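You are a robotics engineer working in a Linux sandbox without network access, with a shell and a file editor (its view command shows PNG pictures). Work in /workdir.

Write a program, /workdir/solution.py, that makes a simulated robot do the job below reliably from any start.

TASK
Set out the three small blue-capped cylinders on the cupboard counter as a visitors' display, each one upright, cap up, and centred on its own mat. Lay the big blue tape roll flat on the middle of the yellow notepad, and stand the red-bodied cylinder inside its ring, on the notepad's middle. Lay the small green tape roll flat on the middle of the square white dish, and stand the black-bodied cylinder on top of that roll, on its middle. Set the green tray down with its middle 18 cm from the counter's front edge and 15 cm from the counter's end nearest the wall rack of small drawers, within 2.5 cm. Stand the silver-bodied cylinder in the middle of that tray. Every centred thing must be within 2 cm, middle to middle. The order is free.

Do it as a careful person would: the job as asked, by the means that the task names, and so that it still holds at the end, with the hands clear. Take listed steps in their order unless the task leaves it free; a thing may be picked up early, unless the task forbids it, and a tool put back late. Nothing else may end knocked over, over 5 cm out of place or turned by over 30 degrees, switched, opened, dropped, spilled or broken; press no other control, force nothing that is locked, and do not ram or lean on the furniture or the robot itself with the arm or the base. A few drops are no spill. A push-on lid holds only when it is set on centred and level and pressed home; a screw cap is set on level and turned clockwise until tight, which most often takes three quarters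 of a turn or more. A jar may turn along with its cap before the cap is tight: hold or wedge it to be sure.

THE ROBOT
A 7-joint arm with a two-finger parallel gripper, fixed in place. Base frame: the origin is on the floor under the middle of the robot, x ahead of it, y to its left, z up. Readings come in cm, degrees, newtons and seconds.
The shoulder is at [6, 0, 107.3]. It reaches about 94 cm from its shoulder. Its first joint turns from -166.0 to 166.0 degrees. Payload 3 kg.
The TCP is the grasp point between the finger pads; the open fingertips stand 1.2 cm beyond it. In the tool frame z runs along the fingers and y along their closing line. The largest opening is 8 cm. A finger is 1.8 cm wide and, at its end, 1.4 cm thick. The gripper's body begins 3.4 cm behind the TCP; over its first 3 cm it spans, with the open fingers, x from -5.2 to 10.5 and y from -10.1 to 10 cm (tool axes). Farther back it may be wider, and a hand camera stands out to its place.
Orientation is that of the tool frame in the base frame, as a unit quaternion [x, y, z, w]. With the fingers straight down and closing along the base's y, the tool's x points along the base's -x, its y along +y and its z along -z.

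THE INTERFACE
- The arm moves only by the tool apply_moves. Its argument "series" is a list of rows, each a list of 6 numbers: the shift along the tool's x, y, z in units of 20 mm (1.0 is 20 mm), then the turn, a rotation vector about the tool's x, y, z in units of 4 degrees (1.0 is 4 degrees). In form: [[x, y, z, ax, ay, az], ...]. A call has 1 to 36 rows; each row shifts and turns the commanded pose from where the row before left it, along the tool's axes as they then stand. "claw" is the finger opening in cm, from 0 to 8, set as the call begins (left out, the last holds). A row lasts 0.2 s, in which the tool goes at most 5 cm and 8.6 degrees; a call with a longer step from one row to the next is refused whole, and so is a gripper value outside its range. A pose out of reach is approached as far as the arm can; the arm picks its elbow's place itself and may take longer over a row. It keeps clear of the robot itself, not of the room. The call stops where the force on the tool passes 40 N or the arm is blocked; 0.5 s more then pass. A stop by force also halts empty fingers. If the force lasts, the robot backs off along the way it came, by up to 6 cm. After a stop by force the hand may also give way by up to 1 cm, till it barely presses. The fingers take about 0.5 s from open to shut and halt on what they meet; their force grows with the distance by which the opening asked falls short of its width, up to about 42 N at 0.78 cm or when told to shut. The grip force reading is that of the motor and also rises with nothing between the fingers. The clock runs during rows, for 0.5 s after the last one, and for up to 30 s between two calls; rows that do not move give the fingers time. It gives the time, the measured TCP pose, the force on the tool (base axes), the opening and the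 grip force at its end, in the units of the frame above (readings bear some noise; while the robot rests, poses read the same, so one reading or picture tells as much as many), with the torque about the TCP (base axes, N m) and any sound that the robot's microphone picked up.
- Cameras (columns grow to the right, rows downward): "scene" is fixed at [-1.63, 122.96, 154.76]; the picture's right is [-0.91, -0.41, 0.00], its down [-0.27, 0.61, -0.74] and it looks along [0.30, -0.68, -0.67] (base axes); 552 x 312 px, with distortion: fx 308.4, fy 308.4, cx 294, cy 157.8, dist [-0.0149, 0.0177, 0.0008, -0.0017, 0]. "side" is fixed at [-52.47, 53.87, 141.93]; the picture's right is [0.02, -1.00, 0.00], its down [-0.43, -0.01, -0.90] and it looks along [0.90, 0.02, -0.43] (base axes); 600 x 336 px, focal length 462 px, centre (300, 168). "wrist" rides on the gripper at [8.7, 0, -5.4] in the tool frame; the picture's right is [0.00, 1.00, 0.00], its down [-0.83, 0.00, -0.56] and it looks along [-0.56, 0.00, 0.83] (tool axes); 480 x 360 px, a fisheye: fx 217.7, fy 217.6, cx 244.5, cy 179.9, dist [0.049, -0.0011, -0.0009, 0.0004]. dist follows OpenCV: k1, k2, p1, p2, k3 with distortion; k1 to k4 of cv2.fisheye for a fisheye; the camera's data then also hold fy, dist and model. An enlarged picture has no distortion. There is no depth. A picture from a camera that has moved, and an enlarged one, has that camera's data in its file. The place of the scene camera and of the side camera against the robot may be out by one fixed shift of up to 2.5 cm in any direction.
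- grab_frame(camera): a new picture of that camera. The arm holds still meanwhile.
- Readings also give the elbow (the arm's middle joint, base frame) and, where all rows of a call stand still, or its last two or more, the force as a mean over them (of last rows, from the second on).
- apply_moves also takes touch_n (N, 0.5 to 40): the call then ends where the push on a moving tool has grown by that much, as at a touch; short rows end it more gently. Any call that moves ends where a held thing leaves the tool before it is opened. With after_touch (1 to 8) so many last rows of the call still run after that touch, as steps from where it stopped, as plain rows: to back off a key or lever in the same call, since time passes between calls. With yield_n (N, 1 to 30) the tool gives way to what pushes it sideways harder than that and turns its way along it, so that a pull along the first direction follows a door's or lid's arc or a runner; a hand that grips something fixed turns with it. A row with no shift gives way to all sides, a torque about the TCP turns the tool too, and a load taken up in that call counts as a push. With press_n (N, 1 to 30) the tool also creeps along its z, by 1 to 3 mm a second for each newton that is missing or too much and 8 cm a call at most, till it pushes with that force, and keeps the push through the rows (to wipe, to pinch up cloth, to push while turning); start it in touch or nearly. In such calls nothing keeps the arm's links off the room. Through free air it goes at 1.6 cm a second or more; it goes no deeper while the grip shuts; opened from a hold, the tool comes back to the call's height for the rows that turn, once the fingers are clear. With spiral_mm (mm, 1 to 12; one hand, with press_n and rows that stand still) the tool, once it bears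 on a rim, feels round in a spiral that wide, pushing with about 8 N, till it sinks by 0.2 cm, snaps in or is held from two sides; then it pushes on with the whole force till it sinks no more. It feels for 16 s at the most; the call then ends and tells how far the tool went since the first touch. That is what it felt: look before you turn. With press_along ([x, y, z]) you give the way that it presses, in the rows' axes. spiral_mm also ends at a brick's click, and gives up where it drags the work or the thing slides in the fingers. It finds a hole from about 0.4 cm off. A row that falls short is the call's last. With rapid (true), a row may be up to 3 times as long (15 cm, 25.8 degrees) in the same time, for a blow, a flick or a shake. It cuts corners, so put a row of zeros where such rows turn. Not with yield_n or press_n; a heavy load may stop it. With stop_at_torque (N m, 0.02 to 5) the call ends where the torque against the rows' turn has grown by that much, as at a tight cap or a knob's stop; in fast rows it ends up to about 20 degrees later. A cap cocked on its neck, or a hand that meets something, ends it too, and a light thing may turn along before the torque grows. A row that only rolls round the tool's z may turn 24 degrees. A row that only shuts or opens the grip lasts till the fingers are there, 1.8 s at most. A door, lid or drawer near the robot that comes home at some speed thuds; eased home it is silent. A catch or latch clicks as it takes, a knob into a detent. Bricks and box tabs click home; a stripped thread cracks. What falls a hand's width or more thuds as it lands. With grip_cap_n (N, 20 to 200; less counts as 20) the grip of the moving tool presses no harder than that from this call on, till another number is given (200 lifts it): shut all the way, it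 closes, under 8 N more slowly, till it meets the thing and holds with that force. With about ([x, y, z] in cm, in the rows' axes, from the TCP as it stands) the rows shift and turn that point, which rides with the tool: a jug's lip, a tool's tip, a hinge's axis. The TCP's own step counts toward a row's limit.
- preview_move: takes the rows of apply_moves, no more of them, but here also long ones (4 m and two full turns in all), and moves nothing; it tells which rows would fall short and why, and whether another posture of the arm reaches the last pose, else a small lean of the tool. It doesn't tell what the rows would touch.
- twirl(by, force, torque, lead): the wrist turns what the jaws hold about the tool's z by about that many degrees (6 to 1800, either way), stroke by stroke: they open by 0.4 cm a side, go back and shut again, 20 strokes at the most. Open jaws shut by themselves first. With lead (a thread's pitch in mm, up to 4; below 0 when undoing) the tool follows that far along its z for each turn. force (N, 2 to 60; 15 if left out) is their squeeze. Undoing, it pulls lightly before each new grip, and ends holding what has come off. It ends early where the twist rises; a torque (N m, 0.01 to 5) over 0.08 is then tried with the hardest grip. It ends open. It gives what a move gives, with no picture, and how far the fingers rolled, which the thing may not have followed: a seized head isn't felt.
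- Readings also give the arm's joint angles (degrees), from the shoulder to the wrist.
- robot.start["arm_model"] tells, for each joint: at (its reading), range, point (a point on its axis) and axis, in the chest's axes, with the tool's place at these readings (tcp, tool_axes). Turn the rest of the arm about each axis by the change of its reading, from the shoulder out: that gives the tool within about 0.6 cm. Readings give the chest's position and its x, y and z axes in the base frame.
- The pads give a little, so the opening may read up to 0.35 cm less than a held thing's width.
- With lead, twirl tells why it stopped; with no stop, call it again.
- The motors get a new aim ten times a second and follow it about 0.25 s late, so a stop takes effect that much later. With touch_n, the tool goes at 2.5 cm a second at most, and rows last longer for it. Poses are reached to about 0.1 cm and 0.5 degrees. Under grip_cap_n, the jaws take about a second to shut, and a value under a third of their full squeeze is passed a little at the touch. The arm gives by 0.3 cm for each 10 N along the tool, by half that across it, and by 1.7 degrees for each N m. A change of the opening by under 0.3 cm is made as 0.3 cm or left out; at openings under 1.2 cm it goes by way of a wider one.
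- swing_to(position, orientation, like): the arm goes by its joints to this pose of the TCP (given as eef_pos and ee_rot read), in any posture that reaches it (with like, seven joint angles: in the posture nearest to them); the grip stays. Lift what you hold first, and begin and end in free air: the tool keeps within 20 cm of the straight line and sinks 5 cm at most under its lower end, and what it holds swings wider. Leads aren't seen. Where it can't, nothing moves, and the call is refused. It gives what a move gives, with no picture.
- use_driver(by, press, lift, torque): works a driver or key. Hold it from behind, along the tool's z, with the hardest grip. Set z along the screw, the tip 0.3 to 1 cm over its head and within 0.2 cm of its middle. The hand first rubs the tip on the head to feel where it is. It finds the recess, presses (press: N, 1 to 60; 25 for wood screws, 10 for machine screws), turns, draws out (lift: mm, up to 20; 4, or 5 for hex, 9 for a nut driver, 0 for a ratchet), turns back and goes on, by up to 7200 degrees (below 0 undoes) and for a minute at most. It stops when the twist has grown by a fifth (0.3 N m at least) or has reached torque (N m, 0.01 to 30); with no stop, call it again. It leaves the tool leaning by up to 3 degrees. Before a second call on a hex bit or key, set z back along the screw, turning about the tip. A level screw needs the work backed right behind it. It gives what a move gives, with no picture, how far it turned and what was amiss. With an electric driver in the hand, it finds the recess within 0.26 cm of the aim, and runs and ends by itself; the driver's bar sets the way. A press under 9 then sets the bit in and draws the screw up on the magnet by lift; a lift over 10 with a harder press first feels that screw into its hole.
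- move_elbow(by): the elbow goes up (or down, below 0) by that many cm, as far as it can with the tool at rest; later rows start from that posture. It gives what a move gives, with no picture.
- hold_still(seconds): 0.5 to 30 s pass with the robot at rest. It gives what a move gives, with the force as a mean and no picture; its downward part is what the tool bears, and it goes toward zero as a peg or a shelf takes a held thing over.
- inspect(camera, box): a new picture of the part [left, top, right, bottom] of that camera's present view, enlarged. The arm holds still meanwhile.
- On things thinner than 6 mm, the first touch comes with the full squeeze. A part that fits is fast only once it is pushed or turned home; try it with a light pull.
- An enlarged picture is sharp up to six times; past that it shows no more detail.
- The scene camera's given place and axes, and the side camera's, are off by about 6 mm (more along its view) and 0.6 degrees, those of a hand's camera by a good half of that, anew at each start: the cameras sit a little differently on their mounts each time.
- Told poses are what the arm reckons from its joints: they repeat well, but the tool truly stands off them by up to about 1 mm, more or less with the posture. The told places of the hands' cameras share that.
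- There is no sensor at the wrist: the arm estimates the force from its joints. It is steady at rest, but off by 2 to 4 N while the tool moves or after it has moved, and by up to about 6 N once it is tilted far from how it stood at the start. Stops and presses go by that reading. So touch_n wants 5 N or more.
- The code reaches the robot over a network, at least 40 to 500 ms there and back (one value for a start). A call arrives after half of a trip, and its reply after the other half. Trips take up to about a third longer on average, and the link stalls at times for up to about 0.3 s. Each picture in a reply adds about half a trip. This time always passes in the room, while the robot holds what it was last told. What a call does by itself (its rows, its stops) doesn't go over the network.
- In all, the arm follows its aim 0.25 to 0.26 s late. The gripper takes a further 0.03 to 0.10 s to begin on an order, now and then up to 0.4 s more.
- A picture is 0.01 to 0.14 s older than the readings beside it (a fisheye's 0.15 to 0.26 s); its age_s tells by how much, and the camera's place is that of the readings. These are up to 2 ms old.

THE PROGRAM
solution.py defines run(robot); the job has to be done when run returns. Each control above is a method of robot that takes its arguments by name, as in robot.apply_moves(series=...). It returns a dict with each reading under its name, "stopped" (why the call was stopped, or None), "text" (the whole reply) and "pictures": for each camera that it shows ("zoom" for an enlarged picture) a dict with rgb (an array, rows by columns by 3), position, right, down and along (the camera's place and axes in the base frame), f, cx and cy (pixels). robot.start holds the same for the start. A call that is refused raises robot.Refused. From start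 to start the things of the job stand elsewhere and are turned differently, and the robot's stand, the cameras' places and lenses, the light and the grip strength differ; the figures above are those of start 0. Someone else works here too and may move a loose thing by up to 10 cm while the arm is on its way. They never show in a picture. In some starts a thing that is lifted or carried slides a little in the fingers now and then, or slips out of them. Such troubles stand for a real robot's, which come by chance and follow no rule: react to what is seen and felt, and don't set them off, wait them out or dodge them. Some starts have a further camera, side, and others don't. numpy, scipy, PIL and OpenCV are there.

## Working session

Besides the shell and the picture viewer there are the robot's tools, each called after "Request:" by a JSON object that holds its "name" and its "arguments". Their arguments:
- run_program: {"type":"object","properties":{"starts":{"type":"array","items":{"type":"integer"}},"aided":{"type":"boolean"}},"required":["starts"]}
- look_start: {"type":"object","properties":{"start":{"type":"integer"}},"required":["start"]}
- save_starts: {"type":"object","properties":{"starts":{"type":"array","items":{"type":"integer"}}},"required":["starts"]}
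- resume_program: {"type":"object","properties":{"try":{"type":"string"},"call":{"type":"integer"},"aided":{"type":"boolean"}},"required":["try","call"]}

Start 0 reads:
t: 0.0
eef_pos: [40.17, 8.32, 112.2]
ee_rot: [0.0, 1.0, 0.0, -0.001]
contact_force: [0.0, 0.0, 0.0]
torque: [0.0, 0.0, 0.0]
finger_gap: 8.0
grasp_force: 0.0
joint angles: [11.6, -37.3, 1.8, 146.0, 1.1, 71.4, 12.6]
elbow: [-6.41, -2.31, 137.41]
chest position: [-0.02, -0.01, 107.31]
chest axes: [[1.0, 0.0, 0.0], [0.0, 1.0, 0.0], [0.0, 0.0, 1.0]]
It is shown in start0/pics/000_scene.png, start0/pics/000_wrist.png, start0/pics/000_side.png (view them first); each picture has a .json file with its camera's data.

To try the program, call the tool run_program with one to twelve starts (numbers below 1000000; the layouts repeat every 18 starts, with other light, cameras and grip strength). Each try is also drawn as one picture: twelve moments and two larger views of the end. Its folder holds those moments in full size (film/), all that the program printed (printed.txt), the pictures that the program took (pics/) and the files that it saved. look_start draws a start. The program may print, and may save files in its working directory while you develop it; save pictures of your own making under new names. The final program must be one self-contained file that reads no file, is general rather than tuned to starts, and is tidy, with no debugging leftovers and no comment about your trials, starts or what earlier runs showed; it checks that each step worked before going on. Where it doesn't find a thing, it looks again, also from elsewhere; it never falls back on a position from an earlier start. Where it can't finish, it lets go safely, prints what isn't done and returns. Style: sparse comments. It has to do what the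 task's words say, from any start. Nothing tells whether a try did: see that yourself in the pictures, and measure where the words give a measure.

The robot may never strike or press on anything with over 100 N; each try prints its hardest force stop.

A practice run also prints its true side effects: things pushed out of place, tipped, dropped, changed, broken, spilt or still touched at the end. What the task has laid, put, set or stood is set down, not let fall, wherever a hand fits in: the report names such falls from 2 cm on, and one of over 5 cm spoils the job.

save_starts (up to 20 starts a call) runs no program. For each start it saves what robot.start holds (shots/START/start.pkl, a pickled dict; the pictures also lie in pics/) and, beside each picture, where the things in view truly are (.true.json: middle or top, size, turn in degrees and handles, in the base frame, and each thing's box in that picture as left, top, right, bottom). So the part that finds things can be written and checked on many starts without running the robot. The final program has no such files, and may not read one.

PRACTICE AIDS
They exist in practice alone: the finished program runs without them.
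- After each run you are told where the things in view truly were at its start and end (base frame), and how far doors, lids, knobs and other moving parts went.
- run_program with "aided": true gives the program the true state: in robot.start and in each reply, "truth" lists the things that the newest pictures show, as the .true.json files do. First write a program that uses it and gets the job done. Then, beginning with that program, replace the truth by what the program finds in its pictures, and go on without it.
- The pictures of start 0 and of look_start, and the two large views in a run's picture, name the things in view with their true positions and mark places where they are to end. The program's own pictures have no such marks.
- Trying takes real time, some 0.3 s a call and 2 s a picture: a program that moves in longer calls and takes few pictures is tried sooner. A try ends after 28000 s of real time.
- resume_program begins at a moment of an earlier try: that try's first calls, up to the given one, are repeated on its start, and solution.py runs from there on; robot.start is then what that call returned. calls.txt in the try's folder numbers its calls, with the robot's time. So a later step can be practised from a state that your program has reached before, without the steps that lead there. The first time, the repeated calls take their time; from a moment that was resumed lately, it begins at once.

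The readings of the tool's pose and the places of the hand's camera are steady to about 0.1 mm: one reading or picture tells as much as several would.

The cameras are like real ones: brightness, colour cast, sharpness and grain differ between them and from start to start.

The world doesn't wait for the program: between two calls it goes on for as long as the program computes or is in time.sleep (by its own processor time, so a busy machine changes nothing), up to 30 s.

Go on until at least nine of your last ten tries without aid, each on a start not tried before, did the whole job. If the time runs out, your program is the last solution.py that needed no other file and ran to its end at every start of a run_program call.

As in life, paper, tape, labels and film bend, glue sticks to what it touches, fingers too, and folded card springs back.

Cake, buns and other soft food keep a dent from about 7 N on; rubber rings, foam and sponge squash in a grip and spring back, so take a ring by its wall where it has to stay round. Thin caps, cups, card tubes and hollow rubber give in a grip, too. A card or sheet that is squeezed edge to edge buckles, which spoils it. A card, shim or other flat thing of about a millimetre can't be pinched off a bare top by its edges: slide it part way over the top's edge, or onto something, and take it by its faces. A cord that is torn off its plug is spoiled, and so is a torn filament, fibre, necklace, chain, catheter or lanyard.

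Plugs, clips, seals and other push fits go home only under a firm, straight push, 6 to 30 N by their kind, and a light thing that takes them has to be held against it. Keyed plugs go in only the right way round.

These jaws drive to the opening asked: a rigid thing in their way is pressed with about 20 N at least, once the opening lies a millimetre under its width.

```bash
cd /workdir && ls -laR . | head -50 && cat start0/pics/*.json && nproc && python3 --version && python3 -c "import cv2, scipy, numpy; print(cv2.__version__, scipy.__version__, numpy.__version__)"
```

```text
.:
total 16
drwxr-xr-x  4 agent agent 4096 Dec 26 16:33 .
drwxr-xr-x 22 root  root  4096 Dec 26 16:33 ..
drwxr-xr-x  2 agent agent 4096 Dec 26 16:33 pics
drwxr-xr-x  3 agent agent 4096 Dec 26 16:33 start0

./pics:
total 8
drwxr-xr-x 2 agent agent 4096 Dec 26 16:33 .
drwxr-xr-x 4 agent agent 4096 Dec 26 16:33 ..

./start0:
total 12
drwxr-xr-x 3 agent agent 4096 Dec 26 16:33 .
drwxr-xr-x 4 agent agent 4096 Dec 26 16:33 ..
drwxr-xr-x 2 agent agent 4096 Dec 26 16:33 pics

./start0/pics:
total 828
drwxr-xr-x 2 agent agent   4096 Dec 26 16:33 .
drwxr-xr-x 3 agent agent   4096 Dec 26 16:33 ..
-rw-r--r-- 1 agent agent    275 Jan  1  1970 000_scene.json
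-rw-r--r-- 1 agent agent 281887 Jan  1  1970 000_scene.png
-rw-r--r-- 1 agent agent    196 Jan  1  1970 000_side.json
-rw-r--r-- 1 agent agent 289066 Jan  1  1970 000_side.png
-rw-r--r-- 1 agent agent    267 Jan  1  1970 000_wrist.json
-rw-r--r-- 1 agent agent 251951 Jan  1  1970 000_wrist.png
{"position": [-1.63, 122.96, 154.76], "right": [-0.9138, -0.4063, 0.0], "down": [-0.2714, 0.6103, -0.7442], "along": [0.3024, -0.68, -0.6679], "f": 308.4, "cx": 294.0, "cy": 157.8, "fy": 308.4, "dist": [-0.0149, 0.0177, 0.0008, -0.0017, 0], "model": "radial", "age_s": 0.049}{"position": [-52.47, 53.87, 141.93], "right": [0.0193, -0.9998, 0.0], "down": [-0.4275, -0.0082, -0.904], "along": [0.9038, 0.0174, -0.4276], "f": 461.6, "cx": 300.0, "cy": 168.0, "age_s": 0.029}{"position": [31.72, 8.34, 117.43], "right": [0.0002, 1.0, -0.0001], "down": [0.8287, -0.0, 0.5597], "along": [0.5597, -0.0003, -0.8287], "f": 217.7, "cx": 244.5, "cy": 179.9, "fy": 217.6, "dist": [0.049, -0.0011, -0.0009, 0.0004], "model": "fisheye", "age_s": 0.226}2
Python 3.13.15
4.12.0 1.16.1 2.3.5
```

View /workdir/start0/pics/000_scene.png

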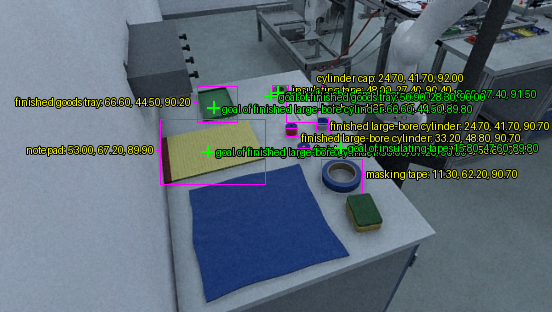

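View /workdir/start0/pics/000_wrist.png

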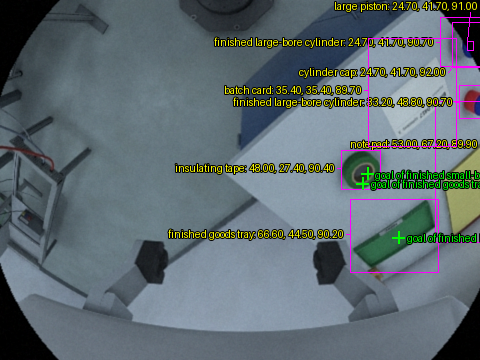

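View /workdir/start0/pics/000_side.png

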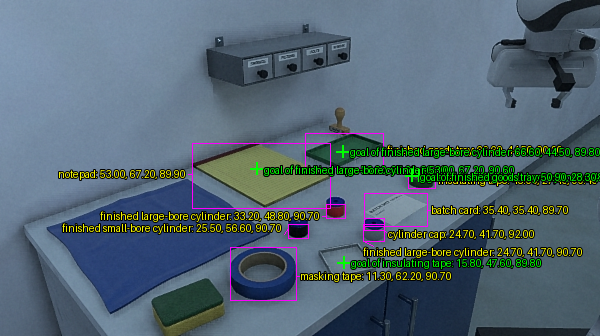

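Request:
{"name": "save_starts", "arguments": {"starts": [0,1,2,3,4,5,6,7,8,9,10,11,12,13,14,15,16,17]}}

```text
shots/0: start.pkl, pics/000_scene.true.json, pics/000_wrist.true.json, pics/000_side.true.json
shots/1: start.pkl, pics/000_scene.true.json, pics/000_wrist.true.json, pics/000_side.true.json
shots/2: start.pkl, pics/000_scene.true.json, pics/000_wrist.true.json, pics/000_side.true.json
shots/3: start.pkl, pics/000_scene.true.json, pics/000_wrist.true.json, pics/000_side.true.json
shots/4: start.pkl, pics/000_scene.true.json, pics/000_wrist.true.json, pics/000_side.true.json
shots/5: start.pkl, pics/000_scene.true.json, pics/000_wrist.true.json, pics/000_side.true.json
shots/6: start.pkl, pics/000_scene.true.json, pics/000_wrist.true.json, pics/000_side.true.json
shots/7: start.pkl, pics/000_scene.true.json, pics/000_wrist.true.json, pics/000_side.true.json
shots/8: start.pkl, pics/000_scene.true.json, pics/000_wrist.true.json, pics/000_side.true.json
shots/9: start.pkl, pics/000_scene.true.json, pics/000_wrist.true.json, pics/000_side.true.json
shots/10: start.pkl, pics/000_scene.true.json, pics/000_wrist.true.json, pics/000_side.true.json
shots/11: start.pkl, pics/000_scene.true.json, pics/000_wrist.true.json, pics/000_side.true.json
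shots/12: start.pkl, pics/000_scene.true.json, pics/000_wrist.true.json, pics/000_side.true.json
shots/13: start.pkl, pics/000_scene.true.json, pics/000_wrist.true.json, pics/000_side.true.json
shots/14: start.pkl, pics/000_scene.true.json, pics/000_wrist.true.json, pics/000_side.true.json
shots/15: start.pkl, pics/000_scene.true.json, pics/000_wrist.true.json, pics/000_side.true.json
shots/16: start.pkl, pics/000_scene.true.json, pics/000_wrist.true.json, pics/000_side.true.json
shots/17: start.pkl, pics/000_scene.true.json, pics/000_wrist.true.json, pics/000_side.true.json
```

```bash
cd /workdir && ls -R shots/0 && cat shots/0/pics/000_scene.true.json && echo && python3 -c "
import pickle
s=pickle.load(open('shots/0/start.pkl','rb'))
for k,v in s.items():
    if k=='pictures':
        for c,p in v.items():
            print(c,{kk:(vv.shape if kk=='rgb' else vv) for kk,vv in p.items()})
    else: print(k,repr(v))
"
```

```text
shots/0:
pics
start.pkl

shots/0/pics:
000_scene.json
000_scene.png
000_scene.true.json
000_side.json
000_side.png
000_side.true.json
000_wrist.json
000_wrist.png
000_wrist.true.json
{"time_s": 0.0, "things": [{"name": "masking tape", "centre": [11.3, 62.2, 90.7], "size": [11.2, 11.2, 2.5], "yaw": -135.0, "tilt": 0, "foot_top_z": [89.5, 92.0], "box": [321, 159, 362, 193]}, {"name": "notepad", "centre": [53.0, 67.2, 89.9], "size": [21.0, 29.7, 0.8], "yaw": -45.0, "tilt": 0, "foot_top_z": [89.5, 90.3], "box": [160, 119, 265, 184]}, {"name": "finished large-bore cylinder", "centre": [33.2, 48.8, 90.7], "size": [4.0, 4.0, 2.5], "yaw": -135.0, "tilt": 0, "foot_top_z": [89.5, 92.0], "box": [285, 128, 297, 136]}, {"name": "insulating tape", "centre": [48.0, 27.4, 90.4], "size": [6.2, 6.2, 1.9], "yaw": 141.0, "tilt": 0, "foot_top_z": [89.5, 91.4], "box":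 [272, 85, 288, 97]}, {"name": "weighing dish", "top": [15.8, 47.6, 89.8], "size": [7.2, 7.2], "yaw": 108.0}, {"name": "finished small-bore cylinder", "centre": [25.5, 56.6, 90.7], "size": [4.0, 4.0, 2.5], "yaw": -135.0, "tilt": 0, "foot_top_z": [89.5, 92.0], "box": [297, 148, 310, 157]}, {"name": "finished goods tray", "centre": [66.6, 44.5, 90.2], "size": [20.0, 11.5, 1.4], "yaw": -45.0, "tilt": 0, "foot_top_z": [89.5, 90.9], "box": [197, 86, 237, 122]}, {"name": "cupboard counter", "top": [31.8, 53.0, 89.5], "size": [38.0, 86.0], "yaw": -135.0}, {"name": "finished large-bore cylinder", "centre": [24.7, 41.7, 90.7], "size": [4.0, 4.0, 2.5], "yaw": -135.0, "tilt": 0, "foot_top_z": [89.5, 92.0], "box": [316, 123, 328, 131]}, {"name": "finished goods tray", "top": [66.6, 44.5, 89.8], "size": [19.2, 10.7], "yaw": -45.0}, {"name": "batch card", "centre": [35.4, 35.4, 89.7], "corners": [[37.2, 28.2, 89.5], [42.5, 33.6, 89.5], [33.6, 42.5, 89.5], [28.2, 37.2, 89.5]], "top_z": 89.8, "own_corners": [[28.2, 37.2, 89.5], [37.2, 28.2, 89.5], [42.5, 33.6, 89.5], [33.6, 42.5, 89.5]], "lies_open": 1.0, "box": [286, 101, 317, 122]}, {"name": "cylinder cap", "centre": [24.7, 41.7, 92.0], "size": [4.0, 4.0, 0.8], "yaw": -135.0, "tilt": 0, "foot_top_z": [91.6, 92.4], "box": [317, 117, 328, 125]}, {"name": "large piston", "centre": [24.7, 41.7, 91.0], "size": [2.0, 1.9, 2.4], "yaw": 165.0, "tilt": 0, "foot_top_z": [89.8, 92.2]}]}
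stopped None
text 't: 0.0\neef_pos: [40.17, 8.32, 112.2]\nee_rot: [0.0, 1.0, 0.0, -0.001]\ncontact_force: [0.0, 0.0, 0.0]\ntorque: [0.0, 0.0, 0.0]\nfinger_gap: 8.0\ngrasp_force: 0.0\njoint angles: [11.6, -37.3, 1.8, 146.0, 1.1, 71.4, 12.6]\nelbow: [-6.41, -2.31, 137.41]\nchest position: [-0.02, -0.01, 107.31]\nchest axes: [[1.0, 0.0, 0.0], [0.0, 1.0, 0.0], [0.0, 0.0, 1.0]]'
t 0.0
eef_pos [40.17, 8.32, 112.2]
ee_rot [0.0, 1.0, 0.0, -0.001]
contact_force [0.0, 0.0, 0.0]
torque [0.0, 0.0, 0.0]
finger_gap 8.0
grasp_force 0.0
joint angles [11.6, -37.3, 1.8, 146.0, 1.1, 71.4, 12.6]
elbow [-6.41, -2.31, 137.41]
chest position [-0.02, -0.01, 107.31]
chest axes [[1.0, 0.0, 0.0], [0.0, 1.0, 0.0], [0.0, 0.0, 1.0]]
scene {'position': array([ -1.63, 122.96, 154.76]), 'right': array([-0.9138, -0.4063,  0.    ]), 'down': array([-0.2714,  0.6103, -0.7442]), 'along': array([ 0.3024, -0.68  , -0.6679]), 'f': 308.4, 'cx': 294.0, 'cy': 157.8, 'fy': 308.4, 'dist': array([-0.0149,  0.0177,  0.0008, -0.0017,  0.    ]), 'model': 'radial', 'age_s': 0.049, 'rgb': (312, 552, 3)}
wrist {'position': array([ 31.72,   8.34, 117.43]), 'right': array([ 2.e-04,  1.e+00, -1.e-04]), 'down': array([ 0.8287, -0.    ,  0.5597]), 'along': array([ 5.597e-01, -3.000e-04, -8.287e-01]), 'f': 217.7, 'cx': 244.5, 'cy': 179.9, 'fy': 217.6, 'dist': array([ 0.049 , -0.0011, -0.0009,  0.0004]), 'model': 'fisheye', 'age_s': 0.226, 'rgb': (360, 480, 3)}
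side {'position': array([-52.47,  53.87, 141.93]), 'right': array([ 0.0193, -0.9998,  0.    ]), 'down': array([-0.4275, -0.0082, -0.904 ]), 'along': array([ 0.9038,  0.0174, -0.4276]), 'f': 461.6, 'cx': 300.0, 'cy': 168.0, 'age_s': 0.029, 'rgb': (336, 600, 3)}
arm_model {'at': [11.58, -37.31, 1.77, 146.03, 1.14, 71.42, 12.63], 'range': [[-164.0, 164.0], [-99.0, 99.0], [-164.0, 164.0], [6.0, 174.0], [-164.0, 164.0], [-33.0, 179.0], [-209.0, 119.0]], 'point': [[6.0, 0.0, 0.0], [6.0, 0.0, 0.0], [-12.77, -3.84, 25.13], [-6.39, -2.28, 30.13], [31.65, 6.4, 25.62], [31.65, 6.4, 25.62], [40.21, 8.32, 14.89]], 'axis': [[0.0, 0.0, 1.0], [-0.2007, 0.9797, 0.0], [-0.5939, -0.1217, 0.7953], [-0.2246, 0.9743, -0.0187], [0.9242, 0.2069, -0.321], [-0.2184, 0.9759, 0.0001], [-0.0025, -0.0004, -1.0]], 'slides': [False, False, False, False, False, False, False], 'tcp': [40.18, 8.32, 4.89], 'tool_axes': [[-1.0, 0.0002, 0.0025], [0.0002, 1.0, -0.0004], [-0.0025, -0.0004, -1.0]]}
```

```bash
cd /workdir && cat > tools_truth.py <<'E'
import json,glob,pickle,numpy as np
def things(s):
    out=[];seen=set()
    for f in sorted(glob.glob(f'shots/{s}/pics/*.true.json')):
        for t in json.load(open(f))['things']:
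            k=(t['name'],tuple(t.get('centre',t.get('top',[]))))
            if k in seen: continue
            seen.add(k); out.append(t)
    return out
if __name__=='__main__':
  for s in range(18):
    st=pickle.load(open(f'shots/{s}/start.pkl','rb'))
    print('==',s,st['eef_pos'],st['ee_rot'],st['chest position'],[(c,p['position'].round(0).tolist(),p['rgb'].shape[:2],p['f']) for c,p in st['pictures'].items()])
    for t in sorted(things(s),key=lambda t:t['name']):
        print('   ',t['name'],t.get('centre',t.get('top')),t.get('size'),t.get('yaw'),t.get('tilt'))
E
python3 tools_truth.py
```

```text
== 0 [40.17, 8.32, 112.2] [0.0, 1.0, 0.0, -0.001] [-0.02, -0.01, 107.31] [('scene', [-2.0, 123.0, 155.0], (312, 552), 308.4), ('wrist', [32.0, 8.0, 117.0], (360, 480), 217.7), ('side', [-52.0, 54.0, 142.0], (336, 600), 461.6)]
    batch card [35.4, 35.4, 89.7] None None None
    cupboard counter [31.8, 53.0, 89.5] [38.0, 86.0] -135.0 None
    cylinder cap [24.7, 41.7, 92.0] [4.0, 4.0, 0.8] -135.0 0
    finished goods tray [66.6, 44.5, 90.2] [20.0, 11.5, 1.4] -45.0 0
    finished goods tray [66.6, 44.5, 89.8] [19.2, 10.7] -45.0 None
    finished large-bore cylinder [33.2, 48.8, 90.7] [4.0, 4.0, 2.5] -135.0 0
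    finished large-bore cylinder [24.7, 41.7, 90.7] [4.0, 4.0, 2.5] -135.0 0
    finished small-bore cylinder [25.5, 56.6, 90.7] [4.0, 4.0, 2.5] -135.0 0
    insulating tape [48.0, 27.4, 90.4] [6.2, 6.2, 1.9] 141.0 0
    large piston [24.7, 41.7, 91.0] [2.0, 1.9, 2.4] 165.0 0
    masking tape [11.3, 62.2, 90.7] [11.2, 11.2, 2.5] -135.0 0
    notepad [53.0, 67.2, 89.9] [21.0, 29.7, 0.8] -45.0 0
    weighing dish [15.8, 47.6, 89.8] [7.2, 7.2] 108.0 None
== 1 [1.68, 40.99, 111.57] [0.0, 1.0, 0.001, 0.0] [-0.01, -0.01, 107.3] [('scene', [5.0, 108.0, 177.0], (312, 552), 287.9), ('wrist', [-7.0, 41.0, 117.0], (360, 480), 217.7), ('side', [64.0, -23.0, 140.0], (336, 600), 361.3)]
    batch card [28.3, 35.4, 89.7] None None None
    cupboard counter [24.7, 53.0, 89.5] [38.0, 86.0] -135.0 None
    cylinder cap [17.7, 41.7, 92.0] [4.0, 4.0, 0.8] -135.0 0
    cylinder cap [18.4, 56.6, 92.0] [4.0, 4.0, 0.8] -135.0 0
    cylinder cap [26.2, 48.8, 92.0] [4.0, 4.0, 0.8] -135.0 0
    finished goods tray [57.3, 44.6, 90.2] [20.0, 11.5, 1.4] -45.0 0
    finished goods tray [57.3, 44.6, 89.8] [19.2, 10.7] -45.0 None
    finished large-bore cylinder [26.2, 48.8, 90.7] [4.0, 4.0, 2.5] -135.0 0
    finished large-bore cylinder [17.7, 41.7, 90.7] [4.0, 4.0, 2.5] -135.0 0
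    finished small-bore cylinder [18.4, 56.6, 90.7] [4.0, 4.0, 2.5] -135.0 0
    insulating tape [41.3, 26.0, 90.4] [6.2, 6.2, 1.9] -117.0 0
    masking tape [-0.1, 57.9, 90.7] [11.2, 11.2, 2.5] -57.0 0
    notepad [45.9, 67.2, 89.9] [21.0, 29.7, 0.8] -45.0 0
    sponge [-5.0, 72.8, 91.1] None None None
    weighing dish [9.9, 49.5, 89.8] [7.2, 7.2] -135.0 None
    weighing dish [9.9, 49.5, 90.0] [8.0, 8.0, 1.0] -135.0 0
== 2 [32.7, 37.84, 120.63] [-0.001, 1.0, 0.0, 0.0] [-0.01, 0.01, 107.29] [('scene', [-47.0, 61.0, 167.0], (312, 552), 437.7), ('wrist', [24.0, 38.0, 126.0], (360, 480), 217.7), ('side', [72.0, -20.0, 138.0], (336, 600), 378.7)]
    batch card [24.7, 31.8, 89.7] None None None
    bolts drawer [62.1, 54.1, 114.1] None None None
    cupboard counter [21.2, 49.5, 89.5] [38.0, 86.0] -135.0 None
    cylinder cap [22.6, 45.3, 92.0] [4.0, 4.0, 0.8] -135.0 0
    cylinder cap [14.1, 38.2, 92.0] [4.0, 4.0, 0.8] -135.0 0
    finished goods tray [53.6, 43.1, 90.2] [20.0, 11.5, 1.4] -45.0 0
    finished goods tray [53.6, 43.1, 89.8] [19.2, 10.7] -45.0 None
    finished large-bore cylinder [22.6, 45.3, 90.7] [4.0, 4.0, 2.5] -135.0 0
    finished large-bore cylinder [14.1, 38.2, 90.7] [4.0, 4.0, 2.5] -135.0 0
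    finished small-bore cylinder [14.8, 53.0, 90.7] [4.0, 4.0, 2.5] -135.0 0
    insulating tape [32.4, 39.9, 90.4] [6.2, 6.2, 1.9] -132.0 0
    large piston [22.6, 45.3, 91.0] [2.0, 1.9, 2.4] -135.0 0
    masking tape [0.7, 58.7, 90.7] [11.2, 11.2, 2.5] -135.0 0
    notepad [39.2, 64.0, 89.9] [21.0, 29.7, 0.8] -40.0 0
    pistons drawer [55.5, 60.7, 114.1] None None None
    weighing dish [3.4, 43.7, 89.8] [7.2, 7.2] 126.0 None
== 3 [38.06, 25.53, 116.42] [0.001, 1.0, 0.0, 0.0] [0.01, -0.0, 107.31] [('scene', [23.0, -51.0, 164.0], (312, 552), 311.0), ('wrist', [29.0, 26.0, 122.0], (360, 480), 217.7), ('side', [-18.0, 70.0, 129.0], (336, 600), 461.6)]
    batch card [45.0, 0.0, 89.7] None None None
    cupboard counter [55.0, 15.0, 89.5] [38.0, 86.0] 180.0 None
    cylinder cap [42.0, 12.0, 92.0] [4.0, 4.0, 0.8] 180.0 0
    cylinder cap [53.0, 22.0, 92.0] [4.0, 4.0, 0.8] 180.0 0
    cylinder cap [53.0, 11.0, 92.0] [4.0, 4.0, 0.8] 180.0 0
    finished goods tray [71.2, -16.0, 90.2] [20.0, 11.5, 1.4] -90.0 0
    finished goods tray [71.2, -16.0, 89.8] [19.2, 10.7] -90.0 None
    finished large-bore cylinder [53.0, 11.0, 90.7] [4.0, 4.0, 2.5] 180.0 0
    finished large-bore cylinder [42.0, 12.0, 90.7] [4.0, 4.0, 2.5] 180.0 0
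    finished small-bore cylinder [53.0, 22.0, 90.7] [4.0, 4.0, 2.5] 180.0 0
    insulating tape [58.4, -5.5, 90.4] [6.2, 6.2, 1.9] -87.0 0
    masking tape [49.6, 35.7, 90.7] [11.2, 11.2, 2.5] -88.0 0
    notepad [77.6, 13.2, 89.9] [21.0, 29.7, 0.8] -87.0 0
    sponge [48.0, 50.0, 91.1] None None None
    weighing dish [37.0, 29.9, 89.8] [7.2, 7.2] -101.0 None
    weighing dish [37.0, 29.9, 90.0] [8.0, 8.0, 1.0] -101.0 0
== 4 [36.13, 10.37, 112.52] [0.0, 1.0, 0.0, -0.001] [-0.01, -0.0, 107.3] [('scene', [68.0, 83.0, 172.0], (312, 552), 287.6), ('wrist', [28.0, 11.0, 118.0], (360, 480), 217.7), ('side', [8.0, 136.0, 131.0], (336, 600), 461.6)]
    batch card [45.0, 5.0, 89.7] None None None
    cupboard counter [55.0, 20.0, 89.5] [38.0, 86.0] 180.0 None
    cylinder cap [42.0, 17.0, 92.0] [4.0, 4.0, 0.8] 180.0 0
    cylinder cap [53.0, 16.0, 92.0] [4.0, 4.0, 0.8] 180.0 0
    cylinder cap [53.0, 27.0, 92.0] [4.0, 4.0, 0.8] 180.0 0
    finished goods tray [72.2, -9.8, 90.2] [20.0, 11.5, 1.4] -90.0 0
    finished goods tray [72.2, -9.8, 89.8] [19.2, 10.7] -90.0 None
    finished large-bore cylinder [53.0, 16.0, 90.7] [4.0, 4.0, 2.5] 180.0 0
    finished large-bore cylinder [42.0, 17.0, 90.7] [4.0, 4.0, 2.5] 180.0 0
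    finished small-bore cylinder [53.0, 27.0, 90.7] [4.0, 4.0, 2.5] 180.0 0
    insulating tape [37.1, 4.1, 90.4] [6.2, 6.2, 1.9] 5.0 0
    masking tape [45.4, 41.1, 90.7] [11.2, 11.2, 2.5] -10.0 0
    notepad [78.6, 16.1, 89.9] [21.0, 29.7, 0.8] -84.0 0
    weighing dish [36.9, 25.4, 89.8] [7.2, 7.2] 100.0 None
    weighing dish [36.9, 25.4, 90.0] [8.0, 8.0, 1.0] 100.0 0
== 5 [39.41, 28.67, 110.95] [0.001, 1.0, 0.001, 0.0] [-0.01, 0.0, 107.29] [('scene', [-48.0, 48.0, 156.0], (312, 552), 437.7), ('wrist', [31.0, 29.0, 116.0], (360, 480), 217.7), ('side', [-13.0, 135.0, 133.0], (336, 600), 387.1)]
    batch card [31.8, 38.9, 89.7] None None None
    cupboard counter [28.3, 56.6, 89.5] [38.0, 86.0] -135.0 None
    cylinder cap [21.2, 45.3, 92.0] [4.0, 4.0, 0.8] -135.0 0
    cylinder cap [29.7, 52.3, 92.0] [4.0, 4.0, 0.8] -135.0 0
    cylinder cap [21.9, 60.1, 92.0] [4.0, 4.0, 0.8] -135.0 0
    finished goods tray [60.8, 48.1, 90.2] [20.0, 11.5, 1.4] -45.0 0
    finished goods tray [60.8, 48.1, 89.8] [19.2, 10.7] -45.0 None
    finished large-bore cylinder [29.7, 52.3, 90.7] [4.0, 4.0, 2.5] -135.0 0
    finished large-bore cylinder [21.2, 45.3, 90.7] [4.0, 4.0, 2.5] -135.0 0
    finished small-bore cylinder [21.9, 60.1, 90.7] [4.0, 4.0, 2.5] -135.0 0
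    insulating tape [52.7, 33.9, 90.4] [6.2, 6.2, 1.9] -7.0 0
    large piston [21.2, 45.3, 91.0] [2.0, 1.9, 2.4] 165.0 0
    large piston [29.7, 52.3, 91.0] [2.0, 1.9, 2.4] -135.0 0
    masking tape [7.8, 65.8, 90.7] [11.2, 11.2, 2.5] -135.0 0
    notepad [49.5, 70.7, 89.9] [21.0, 29.7, 0.8] -45.0 0
    weighing dish [15.3, 53.8, 89.8] [7.2, 7.2] -178.0 None
== 6 [30.64, 42.31, 111.46] [0.001, 1.0, 0.0, 0.0] [0.02, 0.01, 107.3] [('scene', [59.0, -36.0, 174.0], (312, 552), 327.5), ('wrist', [22.0, 42.0, 117.0], (360, 480), 217.7), ('side', [-28.0, 69.0, 126.0], (336, 600), 461.6)]
    batch card [40.0, 10.0, 89.7] None None None
    cupboard counter [50.0, 25.0, 89.5] [38.0, 86.0] 180.0 None
    cylinder cap [48.0, 32.0, 92.0] [4.0, 4.0, 0.8] 180.0 0
    cylinder cap [37.0, 22.0, 92.0] [4.0, 4.0, 0.8] 180.0 0
    cylinder cap [48.0, 21.0, 92.0] [4.0, 4.0, 0.8] 180.0 0
    finished goods tray [65.1, -2.8, 90.2] [20.0, 11.5, 1.4] -90.0 0
    finished goods tray [65.1, -2.8, 89.8] [19.2, 10.7] -90.0 None
    finished large-bore cylinder [48.0, 21.0, 90.7] [4.0, 4.0, 2.5] 180.0 0
    finished large-bore cylinder [37.0, 22.0, 90.7] [4.0, 4.0, 2.5] 180.0 0
    finished small-bore cylinder [48.0, 32.0, 90.7] [4.0, 4.0, 2.5] 180.0 0
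    insulating tape [39.9, -6.5, 90.4] [6.2, 6.2, 1.9] -74.0 0
    masking tape [40.4, 46.7, 90.7] [11.2, 11.2, 2.5] 175.0 0
    notepad [75.0, 20.0, 89.9] [21.0, 29.7, 0.8] -90.0 0
    sponge [43.0, 60.0, 91.1] None None None
    weighing dish [33.8, 33.7, 89.8] [7.2, 7.2] 96.0 None
    weighing dish [33.8, 33.7, 90.0] [8.0, 8.0, 1.0] 96.0 0
== 7 [45.29, 24.32, 112.04] [0.0, 1.0, 0.0, 0.0] [0.02, 0.01, 107.28] [('scene', [-53.0, 63.0, 153.0], (312, 552), 424.7), ('wrist', [37.0, 25.0, 117.0], (360, 480), 217.7), ('side', [-24.0, 129.0, 123.0], (336, 600), 424.4)]
    batch card [28.3, 35.4, 89.7] None None None
    bolts drawer [65.6, 57.6, 114.1] None None None
    cupboard counter [24.7, 53.0, 89.5] [38.0, 86.0] -135.0 None
    cylinder cap [26.2, 48.8, 92.0] [4.0, 4.0, 0.8] -135.0 0
    cylinder cap [17.7, 41.7, 92.0] [4.0, 4.0, 0.8] -135.0 0
    finished goods tray [57.1, 42.0, 90.2] [20.0, 11.5, 1.4] -45.0 0
    finished goods tray [57.1, 42.0, 89.8] [19.2, 10.7] -45.0 None
    finished large-bore cylinder [26.2, 48.8, 90.7] [4.0, 4.0, 2.5] -135.0 0
    finished large-bore cylinder [17.7, 41.7, 90.7] [4.0, 4.0, 2.5] -135.0 0
    finished small-bore cylinder [18.4, 56.6, 90.7] [4.0, 4.0, 2.5] -135.0 0
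    insulating tape [42.3, 37.9, 90.4] [6.2, 6.2, 1.9] -116.0 0
    large piston [26.2, 48.8, 91.0] [2.0, 1.9, 2.4] -135.0 0
    masking tape [1.3, 59.5, 90.7] [11.2, 11.2, 2.5] 130.0 0
    notepad [45.9, 67.2, 89.9] [21.0, 29.7, 0.8] -45.0 0
    rework drawer [72.3, 51.0, 114.1] None None None
    weighing dish [10.6, 46.7, 89.8] [7.2, 7.2] 113.0 None
== 8 [28.48, 48.21, 113.02] [0.0, 1.0, 0.0, 0.0] [0.0, 0.02, 107.31] [('scene', [-42.0, 90.0, 154.0], (312, 552), 364.5), ('wrist', [20.0, 48.0, 118.0], (360, 480), 217.7), ('side', [84.0, -12.0, 128.0], (336, 600), 425.6)]
    batch card [31.8, 38.9, 89.7] None None None
    cupboard counter [28.3, 56.6, 89.5] [38.0, 86.0] -135.0 None
    cylinder cap [29.7, 52.3, 92.0] [4.0, 4.0, 0.8] -135.0 0
    cylinder cap [21.2, 45.3, 92.0] [4.0, 4.0, 0.8] -135.0 0
    cylinder cap [21.9, 60.1, 92.0] [4.0, 4.0, 0.8] -135.0 0
    finished goods tray [59.2, 46.9, 90.2] [20.0, 11.5, 1.4] -45.0 0
    finished goods tray [59.2, 46.9, 89.8] [19.2, 10.7] -45.0 None
    finished large-bore cylinder [29.7, 52.3, 90.7] [4.0, 4.0, 2.5] -135.0 0
    finished large-bore cylinder [21.2, 45.3, 90.7] [4.0, 4.0, 2.5] -135.0 0
    finished small-bore cylinder [21.9, 60.1, 90.7] [4.0, 4.0, 2.5] -135.0 0
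    insulating tape [47.8, 40.0, 90.4] [6.2, 6.2, 1.9] 153.0 0
    large piston [21.2, 45.3, 91.0] [2.0, 1.9, 2.4] 165.0 0
    masking tape [7.8, 63.8, 90.7] [11.2, 11.2, 2.5] -42.0 0
    notepad [46.9, 71.3, 89.9] [21.0, 29.7, 0.8] 141.0 0
    small piston [21.9, 60.1, 91.0] [1.6, 1.6, 2.4] -165.0 0
    weighing dish [13.0, 50.3, 89.8] [7.2, 7.2] 16.0 None
== 9 [38.58, 29.52, 112.89] [0.001, 1.0, 0.001, 0.001] [-0.01, -0.01, 107.29] [('scene', [64.0, -50.0, 165.0], (312, 552), 339.1), ('wrist', [30.0, 29.0, 118.0], (360, 480), 217.7), ('side', [33.0, -99.0, 153.0], (336, 600), 461.6)]
    batch card [40.0, 5.0, 89.7] None None None
    cupboard counter [50.0, 20.0, 89.5] [38.0, 86.0] -180.0 None
    cylinder cap [48.0, 27.0, 92.0] [4.0, 4.0, 0.8] 180.0 0
    cylinder cap [37.0, 17.0, 92.0] [4.0, 4.0, 0.8] 180.0 0
    cylinder cap [48.0, 16.0, 92.0] [4.0, 4.0, 0.8] 180.0 0
    finished goods tray [68.6, -10.2, 90.2] [20.0, 11.5, 1.4] -90.0 0
    finished goods tray [68.6, -10.2, 89.8] [19.2, 10.7] -90.0 None
    finished large-bore cylinder [48.0, 16.0, 90.7] [4.0, 4.0, 2.5] 180.0 0
    finished large-bore cylinder [37.0, 17.0, 90.7] [4.0, 4.0, 2.5] -180.0 0
    finished small-bore cylinder [48.0, 27.0, 90.7] [4.0, 4.0, 2.5] -180.0 0
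    insulating tape [52.1, -16.0, 90.4] [6.2, 6.2, 1.9] 121.0 0
    masking tape [36.6, 39.1, 90.7] [11.2, 11.2, 2.5] 78.0 0
    notepad [66.7, 15.2, 89.9] [21.0, 29.7, 0.8] -88.0 0
    sponge [43.0, 55.0, 91.1] None None None
    weighing dish [32.6, 26.1, 89.8] [7.2, 7.2] -73.0 None
    weighing dish [32.6, 26.1, 90.0] [8.0, 8.0, 1.0] -73.0 0
== 10 [7.5, 53.9, 111.53] [0.001, 1.0, 0.0, 0.0] [0.01, -0.01, 107.29] [('scene', [75.0, 20.0, 175.0], (312, 552), 314.2), ('wrist', [-1.0, 54.0, 117.0], (360, 480), 217.7), ('side', [-40.0, 110.0, 136.0], (336, 600), 403.4)]
    batch card [31.8, 38.9, 89.7] None None None
    cupboard counter [28.3, 56.6, 89.5] [38.0, 86.0] -135.0 None
    cylinder cap [21.9, 60.1, 92.0] [4.0, 4.0, 0.8] -135.0 0
    cylinder cap [21.2, 45.3, 92.0] [4.0, 4.0, 0.8] -135.0 0
    cylinder cap [29.7, 52.3, 92.0] [4.0, 4.0, 0.8] -135.0 0
    finished goods tray [63.0, 49.4, 90.2] [20.0, 11.5, 1.4] -45.0 0
    finished goods tray [63.0, 49.4, 89.8] [19.2, 10.7] -45.0 None
    finished large-bore cylinder [29.7, 52.3, 90.7] [4.0, 4.0, 2.5] -135.0 0
    finished large-bore cylinder [21.2, 45.3, 90.7] [4.0, 4.0, 2.5] -135.0 0
    finished small-bore cylinder [21.9, 60.1, 90.7] [4.0, 4.0, 2.5] -135.0 0
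    insulating tape [37.7, 47.3, 90.4] [6.2, 6.2, 1.9] 53.0 0
    masking tape [7.8, 65.8, 90.7] [11.2, 11.2, 2.5] -135.0 0
    notepad [49.5, 70.7, 89.9] [21.0, 29.7, 0.8] -45.0 0
    sponge [-1.4, 76.4, 91.1] None None None
    weighing dish [12.3, 49.6, 89.8] [7.2, 7.2] -169.0 None
    weighing dish [12.3, 49.6, 90.0] [8.0, 8.0, 1.0] -169.0 0
== 11 [-7.09, 47.84, 111.31] [0.0, 1.0, 0.001, 0.0] [-0.01, 0.01, 107.29] [('scene', [51.0, -11.0, 167.0], (312, 552), 316.1), ('wrist', [-16.0, 48.0, 117.0], (360, 480), 217.7), ('side', [-50.0, 101.0, 134.0], (336, 600), 450.2)]
    cupboard counter [28.3, 56.6, 89.5] [38.0, 86.0] -135.0 None
    cylinder cap [21.2, 45.3, 92.0] [4.0, 4.0, 0.8] -135.0 0
    cylinder cap [21.9, 60.1, 92.0] [4.0, 4.0, 0.8] -135.0 0
    cylinder cap [29.7, 52.3, 92.0] [4.0, 4.0, 0.8] -135.0 0
    finished goods tray [62.3, 50.0, 90.2] [20.0, 11.5, 1.4] -45.0 0
    finished goods tray [62.3, 50.0, 89.8] [19.2, 10.7] -45.0 None
    finished large-bore cylinder [29.7, 52.3, 90.7] [4.0, 4.0, 2.5] -135.0 0
    finished large-bore cylinder [21.2, 45.3, 90.7] [4.0, 4.0, 2.5] -135.0 0
    finished small-bore cylinder [21.9, 60.1, 90.7] [4.0, 4.0, 2.5] -135.0 0
    insulating tape [38.9, 26.7, 90.4] [6.2, 6.2, 1.9] -124.0 0
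    masking tape [11.1, 66.5, 90.7] [11.2, 11.2, 2.5] -138.0 0
    notepad [46.3, 66.5, 89.9] [21.0, 29.7, 0.8] 138.0 0
    sponge [-1.4, 76.4, 91.1] None None None
    weighing dish [9.1, 50.7, 89.8] [7.2, 7.2] 145.0 None
    weighing dish [9.1, 50.7, 90.0] [8.0, 8.0, 1.0] 145.0 0
== 12 [22.15, 35.29, 119.14] [0.0, 1.0, 0.001, 0.001] [0.01, 0.0, 107.29] [('scene', [-48.0, 62.0, 162.0], (312, 552), 407.5), ('wrist', [13.0, 35.0, 124.0], (360, 480), 217.7), ('side', [89.0, -14.0, 132.0], (336, 600), 439.3)]
    batch card [28.3, 28.3, 89.7] None None None
    cupboard counter [24.7, 46.0, 89.5] [38.0, 86.0] -135.0 None
    cylinder cap [17.7, 34.6, 92.0] [4.0, 4.0, 0.8] -135.0 0
    cylinder cap [26.2, 41.7, 92.0] [4.0, 4.0, 0.8] -135.0 0
    cylinder cap [18.4, 49.5, 92.0] [4.0, 4.0, 0.8] -135.0 0
    finished goods tray [58.8, 39.4, 90.2] [20.0, 11.5, 1.4] -45.0 0
    finished goods tray [58.8, 39.4, 89.8] [19.2, 10.7] -45.0 None
    finished large-bore cylinder [26.2, 41.7, 90.7] [4.0, 4.0, 2.5] -135.0 0
    finished large-bore cylinder [17.7, 34.6, 90.7] [4.0, 4.0, 2.5] -135.0 0
    finished small-bore cylinder [18.4, 49.5, 90.7] [4.0, 4.0, 2.5] -135.0 0
    insulating tape [37.6, 17.8, 90.4] [6.2, 6.2, 1.9] -74.0 0
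    masking tape [4.2, 55.2, 90.7] [11.2, 11.2, 2.5] -135.0 0
    notepad [42.4, 58.9, 89.9] [21.0, 29.7, 0.8] 128.0 0
    springs drawer [52.4, 63.8, 114.1] None None None
    weighing dish [6.3, 40.8, 89.8] [7.2, 7.2] -145.0 None
    weighing dish [6.3, 40.8, 90.0] [8.0, 8.0, 1.0] -145.0 0
== 13 [23.71, 44.43, 111.32] [0.001, 1.0, 0.001, -0.001] [-0.02, 0.01, 107.28] [('scene', [64.0, -24.0, 202.0], (312, 552), 437.7), ('wrist', [15.0, 44.0, 117.0], (360, 480), 217.7), ('side', [-43.0, 96.0, 141.0], (336, 600), 400.9)]
    cupboard counter [28.3, 49.5, 89.5] [38.0, 86.0] -135.0 None
    cylinder cap [29.7, 45.3, 92.0] [4.0, 4.0, 0.8] -135.0 0
    cylinder cap [21.2, 38.2, 92.0] [4.0, 4.0, 0.8] -135.0 0
    cylinder cap [21.9, 53.0, 92.0] [4.0, 4.0, 0.8] -135.0 0
    finished goods tray [62.4, 40.0, 90.2] [20.0, 11.5, 1.4] -45.0 0
    finished goods tray [62.4, 40.0, 89.8] [19.2, 10.7] -45.0 None
    finished large-bore cylinder [29.7, 45.3, 90.7] [4.0, 4.0, 2.5] -135.0 0
    finished large-bore cylinder [21.2, 38.2, 90.7] [4.0, 4.0, 2.5] -135.0 0
    finished small-bore cylinder [21.9, 53.0, 90.7] [4.0, 4.0, 2.5] -135.0 0
    insulating tape [38.7, 40.6, 90.4] [6.2, 6.2, 1.9] 39.0 0
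    large piston [21.2, 38.2, 91.0] [2.0, 1.9, 2.4] 165.0 0
    masking tape [5.7, 55.8, 90.7] [11.2, 11.2, 2.5] -155.0 0
    notepad [49.5, 63.6, 89.9] [21.0, 29.7, 0.8] -45.0 0
    small piston [21.9, 53.0, 91.0] [1.6, 1.6, 2.4] -165.0 0
    weighing dish [16.5, 44.3, 89.8] [7.2, 7.2] 51.0 None
    weighing dish [16.5, 44.3, 90.0] [8.0, 8.0, 1.0] 51.0 0
== 14 [41.7, 22.02, 119.0] [0.0, 1.0, -0.001, -0.001] [-0.0, 0.01, 107.3] [('scene', [79.0, -29.0, 180.0], (312, 552), 320.9), ('wrist', [33.0, 22.0, 124.0], (360, 480), 217.7), ('side', [68.0, 105.0, 138.0], (336, 600), 370.8)]
    batch card [45.0, 5.0, 89.7] None None None
    cupboard counter [55.0, 20.0, 89.5] [38.0, 86.0] 180.0 None
    cylinder cap [42.0, 17.0, 92.0] [4.0, 4.0, 0.8] 180.0 0
    cylinder cap [53.0, 27.0, 92.0] [4.0, 4.0, 0.8] 180.0 0
    cylinder cap [53.0, 16.0, 92.0] [4.0, 4.0, 0.8] 180.0 0
    finished goods tray [74.6, -8.9, 90.2] [20.0, 11.5, 1.4] -90.0 0
    finished goods tray [74.6, -8.9, 89.8] [19.2, 10.7] -90.0 None
    finished large-bore cylinder [53.0, 16.0, 90.7] [4.0, 4.0, 2.5] 180.0 0
    finished large-bore cylinder [42.0, 17.0, 90.7] [4.0, 4.0, 2.5] 180.0 0
    finished small-bore cylinder [53.0, 27.0, 90.7] [4.0, 4.0, 2.5] 180.0 0
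    insulating tape [44.6, -11.6, 90.4] [6.2, 6.2, 1.9] 117.0 0
    masking tape [44.6, 40.7, 90.7] [11.2, 11.2, 2.5] 82.0 0
    notepad [80.0, 15.0, 89.9] [21.0, 29.7, 0.8] -90.0 0
    sponge [48.0, 55.0, 91.1] None None None
    weighing dish [37.1, 24.9, 89.8] [7.2, 7.2] -82.0 None
    weighing dish [37.1, 24.9, 90.0] [8.0, 8.0, 1.0] -82.0 0
== 15 [5.32, 40.16, 117.85] [0.0, 1.0, 0.0, 0.0] [0.0, -0.03, 107.32] [('scene', [55.0, 3.0, 173.0], (312, 552), 304.7), ('wrist', [-3.0, 40.0, 123.0], (360, 480), 217.7), ('side', [-25.0, 132.0, 133.0], (336, 600), 389.7)]
    batch card [24.7, 38.9, 89.7] None None None
    cupboard counter [21.2, 56.6, 89.5] [38.0, 86.0] -135.0 None
    cylinder cap [14.1, 45.3, 92.0] [4.0, 4.0, 0.8] -135.0 0
    cylinder cap [22.6, 52.3, 92.0] [4.0, 4.0, 0.8] -135.0 0
    cylinder cap [14.8, 60.1, 92.0] [4.0, 4.0, 0.8] -135.0 0
    finished goods tray [54.9, 49.9, 90.2] [20.0, 11.5, 1.4] -45.0 0
    finished goods tray [54.9, 49.9, 89.8] [19.2, 10.7] -45.0 None
    finished large-bore cylinder [22.6, 52.3, 90.7] [4.0, 4.0, 2.5] -135.0 0
    finished large-bore cylinder [14.1, 45.3, 90.7] [4.0, 4.0, 2.5] -135.0 0
    finished small-bore cylinder [14.8, 60.1, 90.7] [4.0, 4.0, 2.5] -135.0 0
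    insulating tape [40.9, 32.0, 90.4] [6.2, 6.2, 1.9] 102.0 0
    masking tape [0.7, 65.8, 90.7] [11.2, 11.2, 2.5] -135.0 0
    notepad [42.4, 70.7, 89.9] [21.0, 29.7, 0.8] -45.0 0
    weighing dish [8.9, 54.0, 89.8] [7.2, 7.2] 150.0 None
    weighing dish [8.9, 54.0, 90.0] [8.0, 8.0, 1.0] 150.0 0
== 16 [40.04, 9.03, 119.03] [0.0, 1.0, 0.0, 0.0] [-0.01, 0.0, 107.3] [('scene', [-61.0, 109.0, 198.0], (312, 552), 437.7), ('wrist', [31.0, 9.0, 124.0], (360, 480), 217.7), ('side', [69.0, 113.0, 125.0], (336, 600), 414.1)]
    batch card [40.0, 10.0, 89.7] None None None
    cupboard counter [50.0, 25.0, 89.5] [38.0, 86.0] 180.0 None
    cylinder cap [37.0, 22.0, 92.0] [4.0, 4.0, 0.8] 180.0 0
    cylinder cap [48.0, 21.0, 92.0] [4.0, 4.0, 0.8] 180.0 0
    cylinder cap [48.0, 32.0, 92.0] [4.0, 4.0, 0.8] 180.0 0
    finished goods tray [68.2, -2.6, 90.2] [20.0, 11.5, 1.4] -90.0 0
    finished goods tray [68.2, -2.6, 89.8] [19.2, 10.7] -90.0 None
    finished large-bore cylinder [48.0, 21.0, 90.7] [4.0, 4.0, 2.5] 180.0 0
    finished large-bore cylinder [37.0, 22.0, 90.7] [4.0, 4.0, 2.5] 180.0 0
    finished small-bore cylinder [48.0, 32.0, 90.7] [4.0, 4.0, 2.5] 180.0 0
    insulating tape [39.5, -6.1, 90.4] [6.2, 6.2, 1.9] 63.0 0
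    masking tape [33.4, 44.1, 90.7] [11.2, 11.2, 2.5] 176.0 0
    notepad [75.0, 20.0, 89.9] [21.0, 29.7, 0.8] -90.0 0
    pistons drawer [82.2, 8.7, 114.1] None None None
    weighing dish [34.7, 31.4, 89.8] [7.2, 7.2] -34.0 None
    weighing dish [34.7, 31.4, 90.0] [8.0, 8.0, 1.0] -34.0 0
== 17 [20.32, 49.65, 112.1] [-0.002, 1.0, 0.001, 0.0] [0.01, 0.01, 107.29] [('scene', [-4.0, 117.0, 167.0], (312, 552), 294.7), ('wrist', [12.0, 49.0, 117.0], (360, 480), 217.7), ('side', [-56.0, 58.0, 141.0], (336, 600), 461.6)]
    batch card [31.8, 38.9, 89.7] None None None
    cupboard counter [28.3, 56.6, 89.5] [38.0, 86.0] -135.0 None
    cylinder cap [21.2, 45.3, 92.0] [4.0, 4.0, 0.8] -135.0 0
    cylinder cap [29.7, 52.3, 92.0] [4.0, 4.0, 0.8] -135.0 0
    cylinder cap [21.9, 60.1, 92.0] [4.0, 4.0, 0.8] -135.0 0
    finished goods tray [59.0, 48.9, 90.2] [20.0, 11.5, 1.4] -45.0 0
    finished goods tray [59.0, 48.9, 89.8] [19.2, 10.7] -45.0 None
    finished large-bore cylinder [29.7, 52.3, 90.7] [4.0, 4.0, 2.5] -135.0 0
    finished large-bore cylinder [21.2, 45.3, 90.7] [4.0, 4.0, 2.5] -135.0 0
    finished small-bore cylinder [21.9, 60.1, 90.7] [4.0, 4.0, 2.5] -135.0 0
    insulating tape [40.4, 30.3, 90.4] [6.2, 6.2, 1.9] 19.0 0
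    masking tape [7.8, 65.8, 90.7] [11.2, 11.2, 2.5] -135.0 0
    notepad [49.5, 70.7, 89.9] [21.0, 29.7, 0.8] -45.0 0
    sponge [-1.4, 76.4, 91.1] None None None
    weighing dish [12.4, 51.1, 89.8] [7.2, 7.2] 91.0 None
    weighing dish [12.4, 51.1, 90.0] [8.0, 8.0, 1.0] 91.0 0
```

```bash
cd /workdir && python3 -c "
import pickle,cv2,numpy as np
for cam,(w,h) in (('scene',(640,360)),('side',(640,360)),('wrist',(480,360))):
  for part in range(2):
    ims=[]
    for s in range(part*9,part*9+9):
        st=pickle.load(open(f'shots/{s}/start.pkl','rb'))
        im=st['pictures'][cam]['rgb'][...,::-1].copy() if cam in st['pictures'] else np.zeros((h,w,3),np.uint8)
        im=cv2.resize(im,(w,h),interpolation=cv2.INTER_CUBIC); cv2.putText(im,str(s),(5,25),0,0.8,(0,255,255),2); ims.append(im)
    cv2.imwrite(f'pics/m_{cam}{part}.png',np.vstack([np.hstack(ims[i*3:i*3+3]) for i in range(3)]))
"
```

```text
(no output)
```

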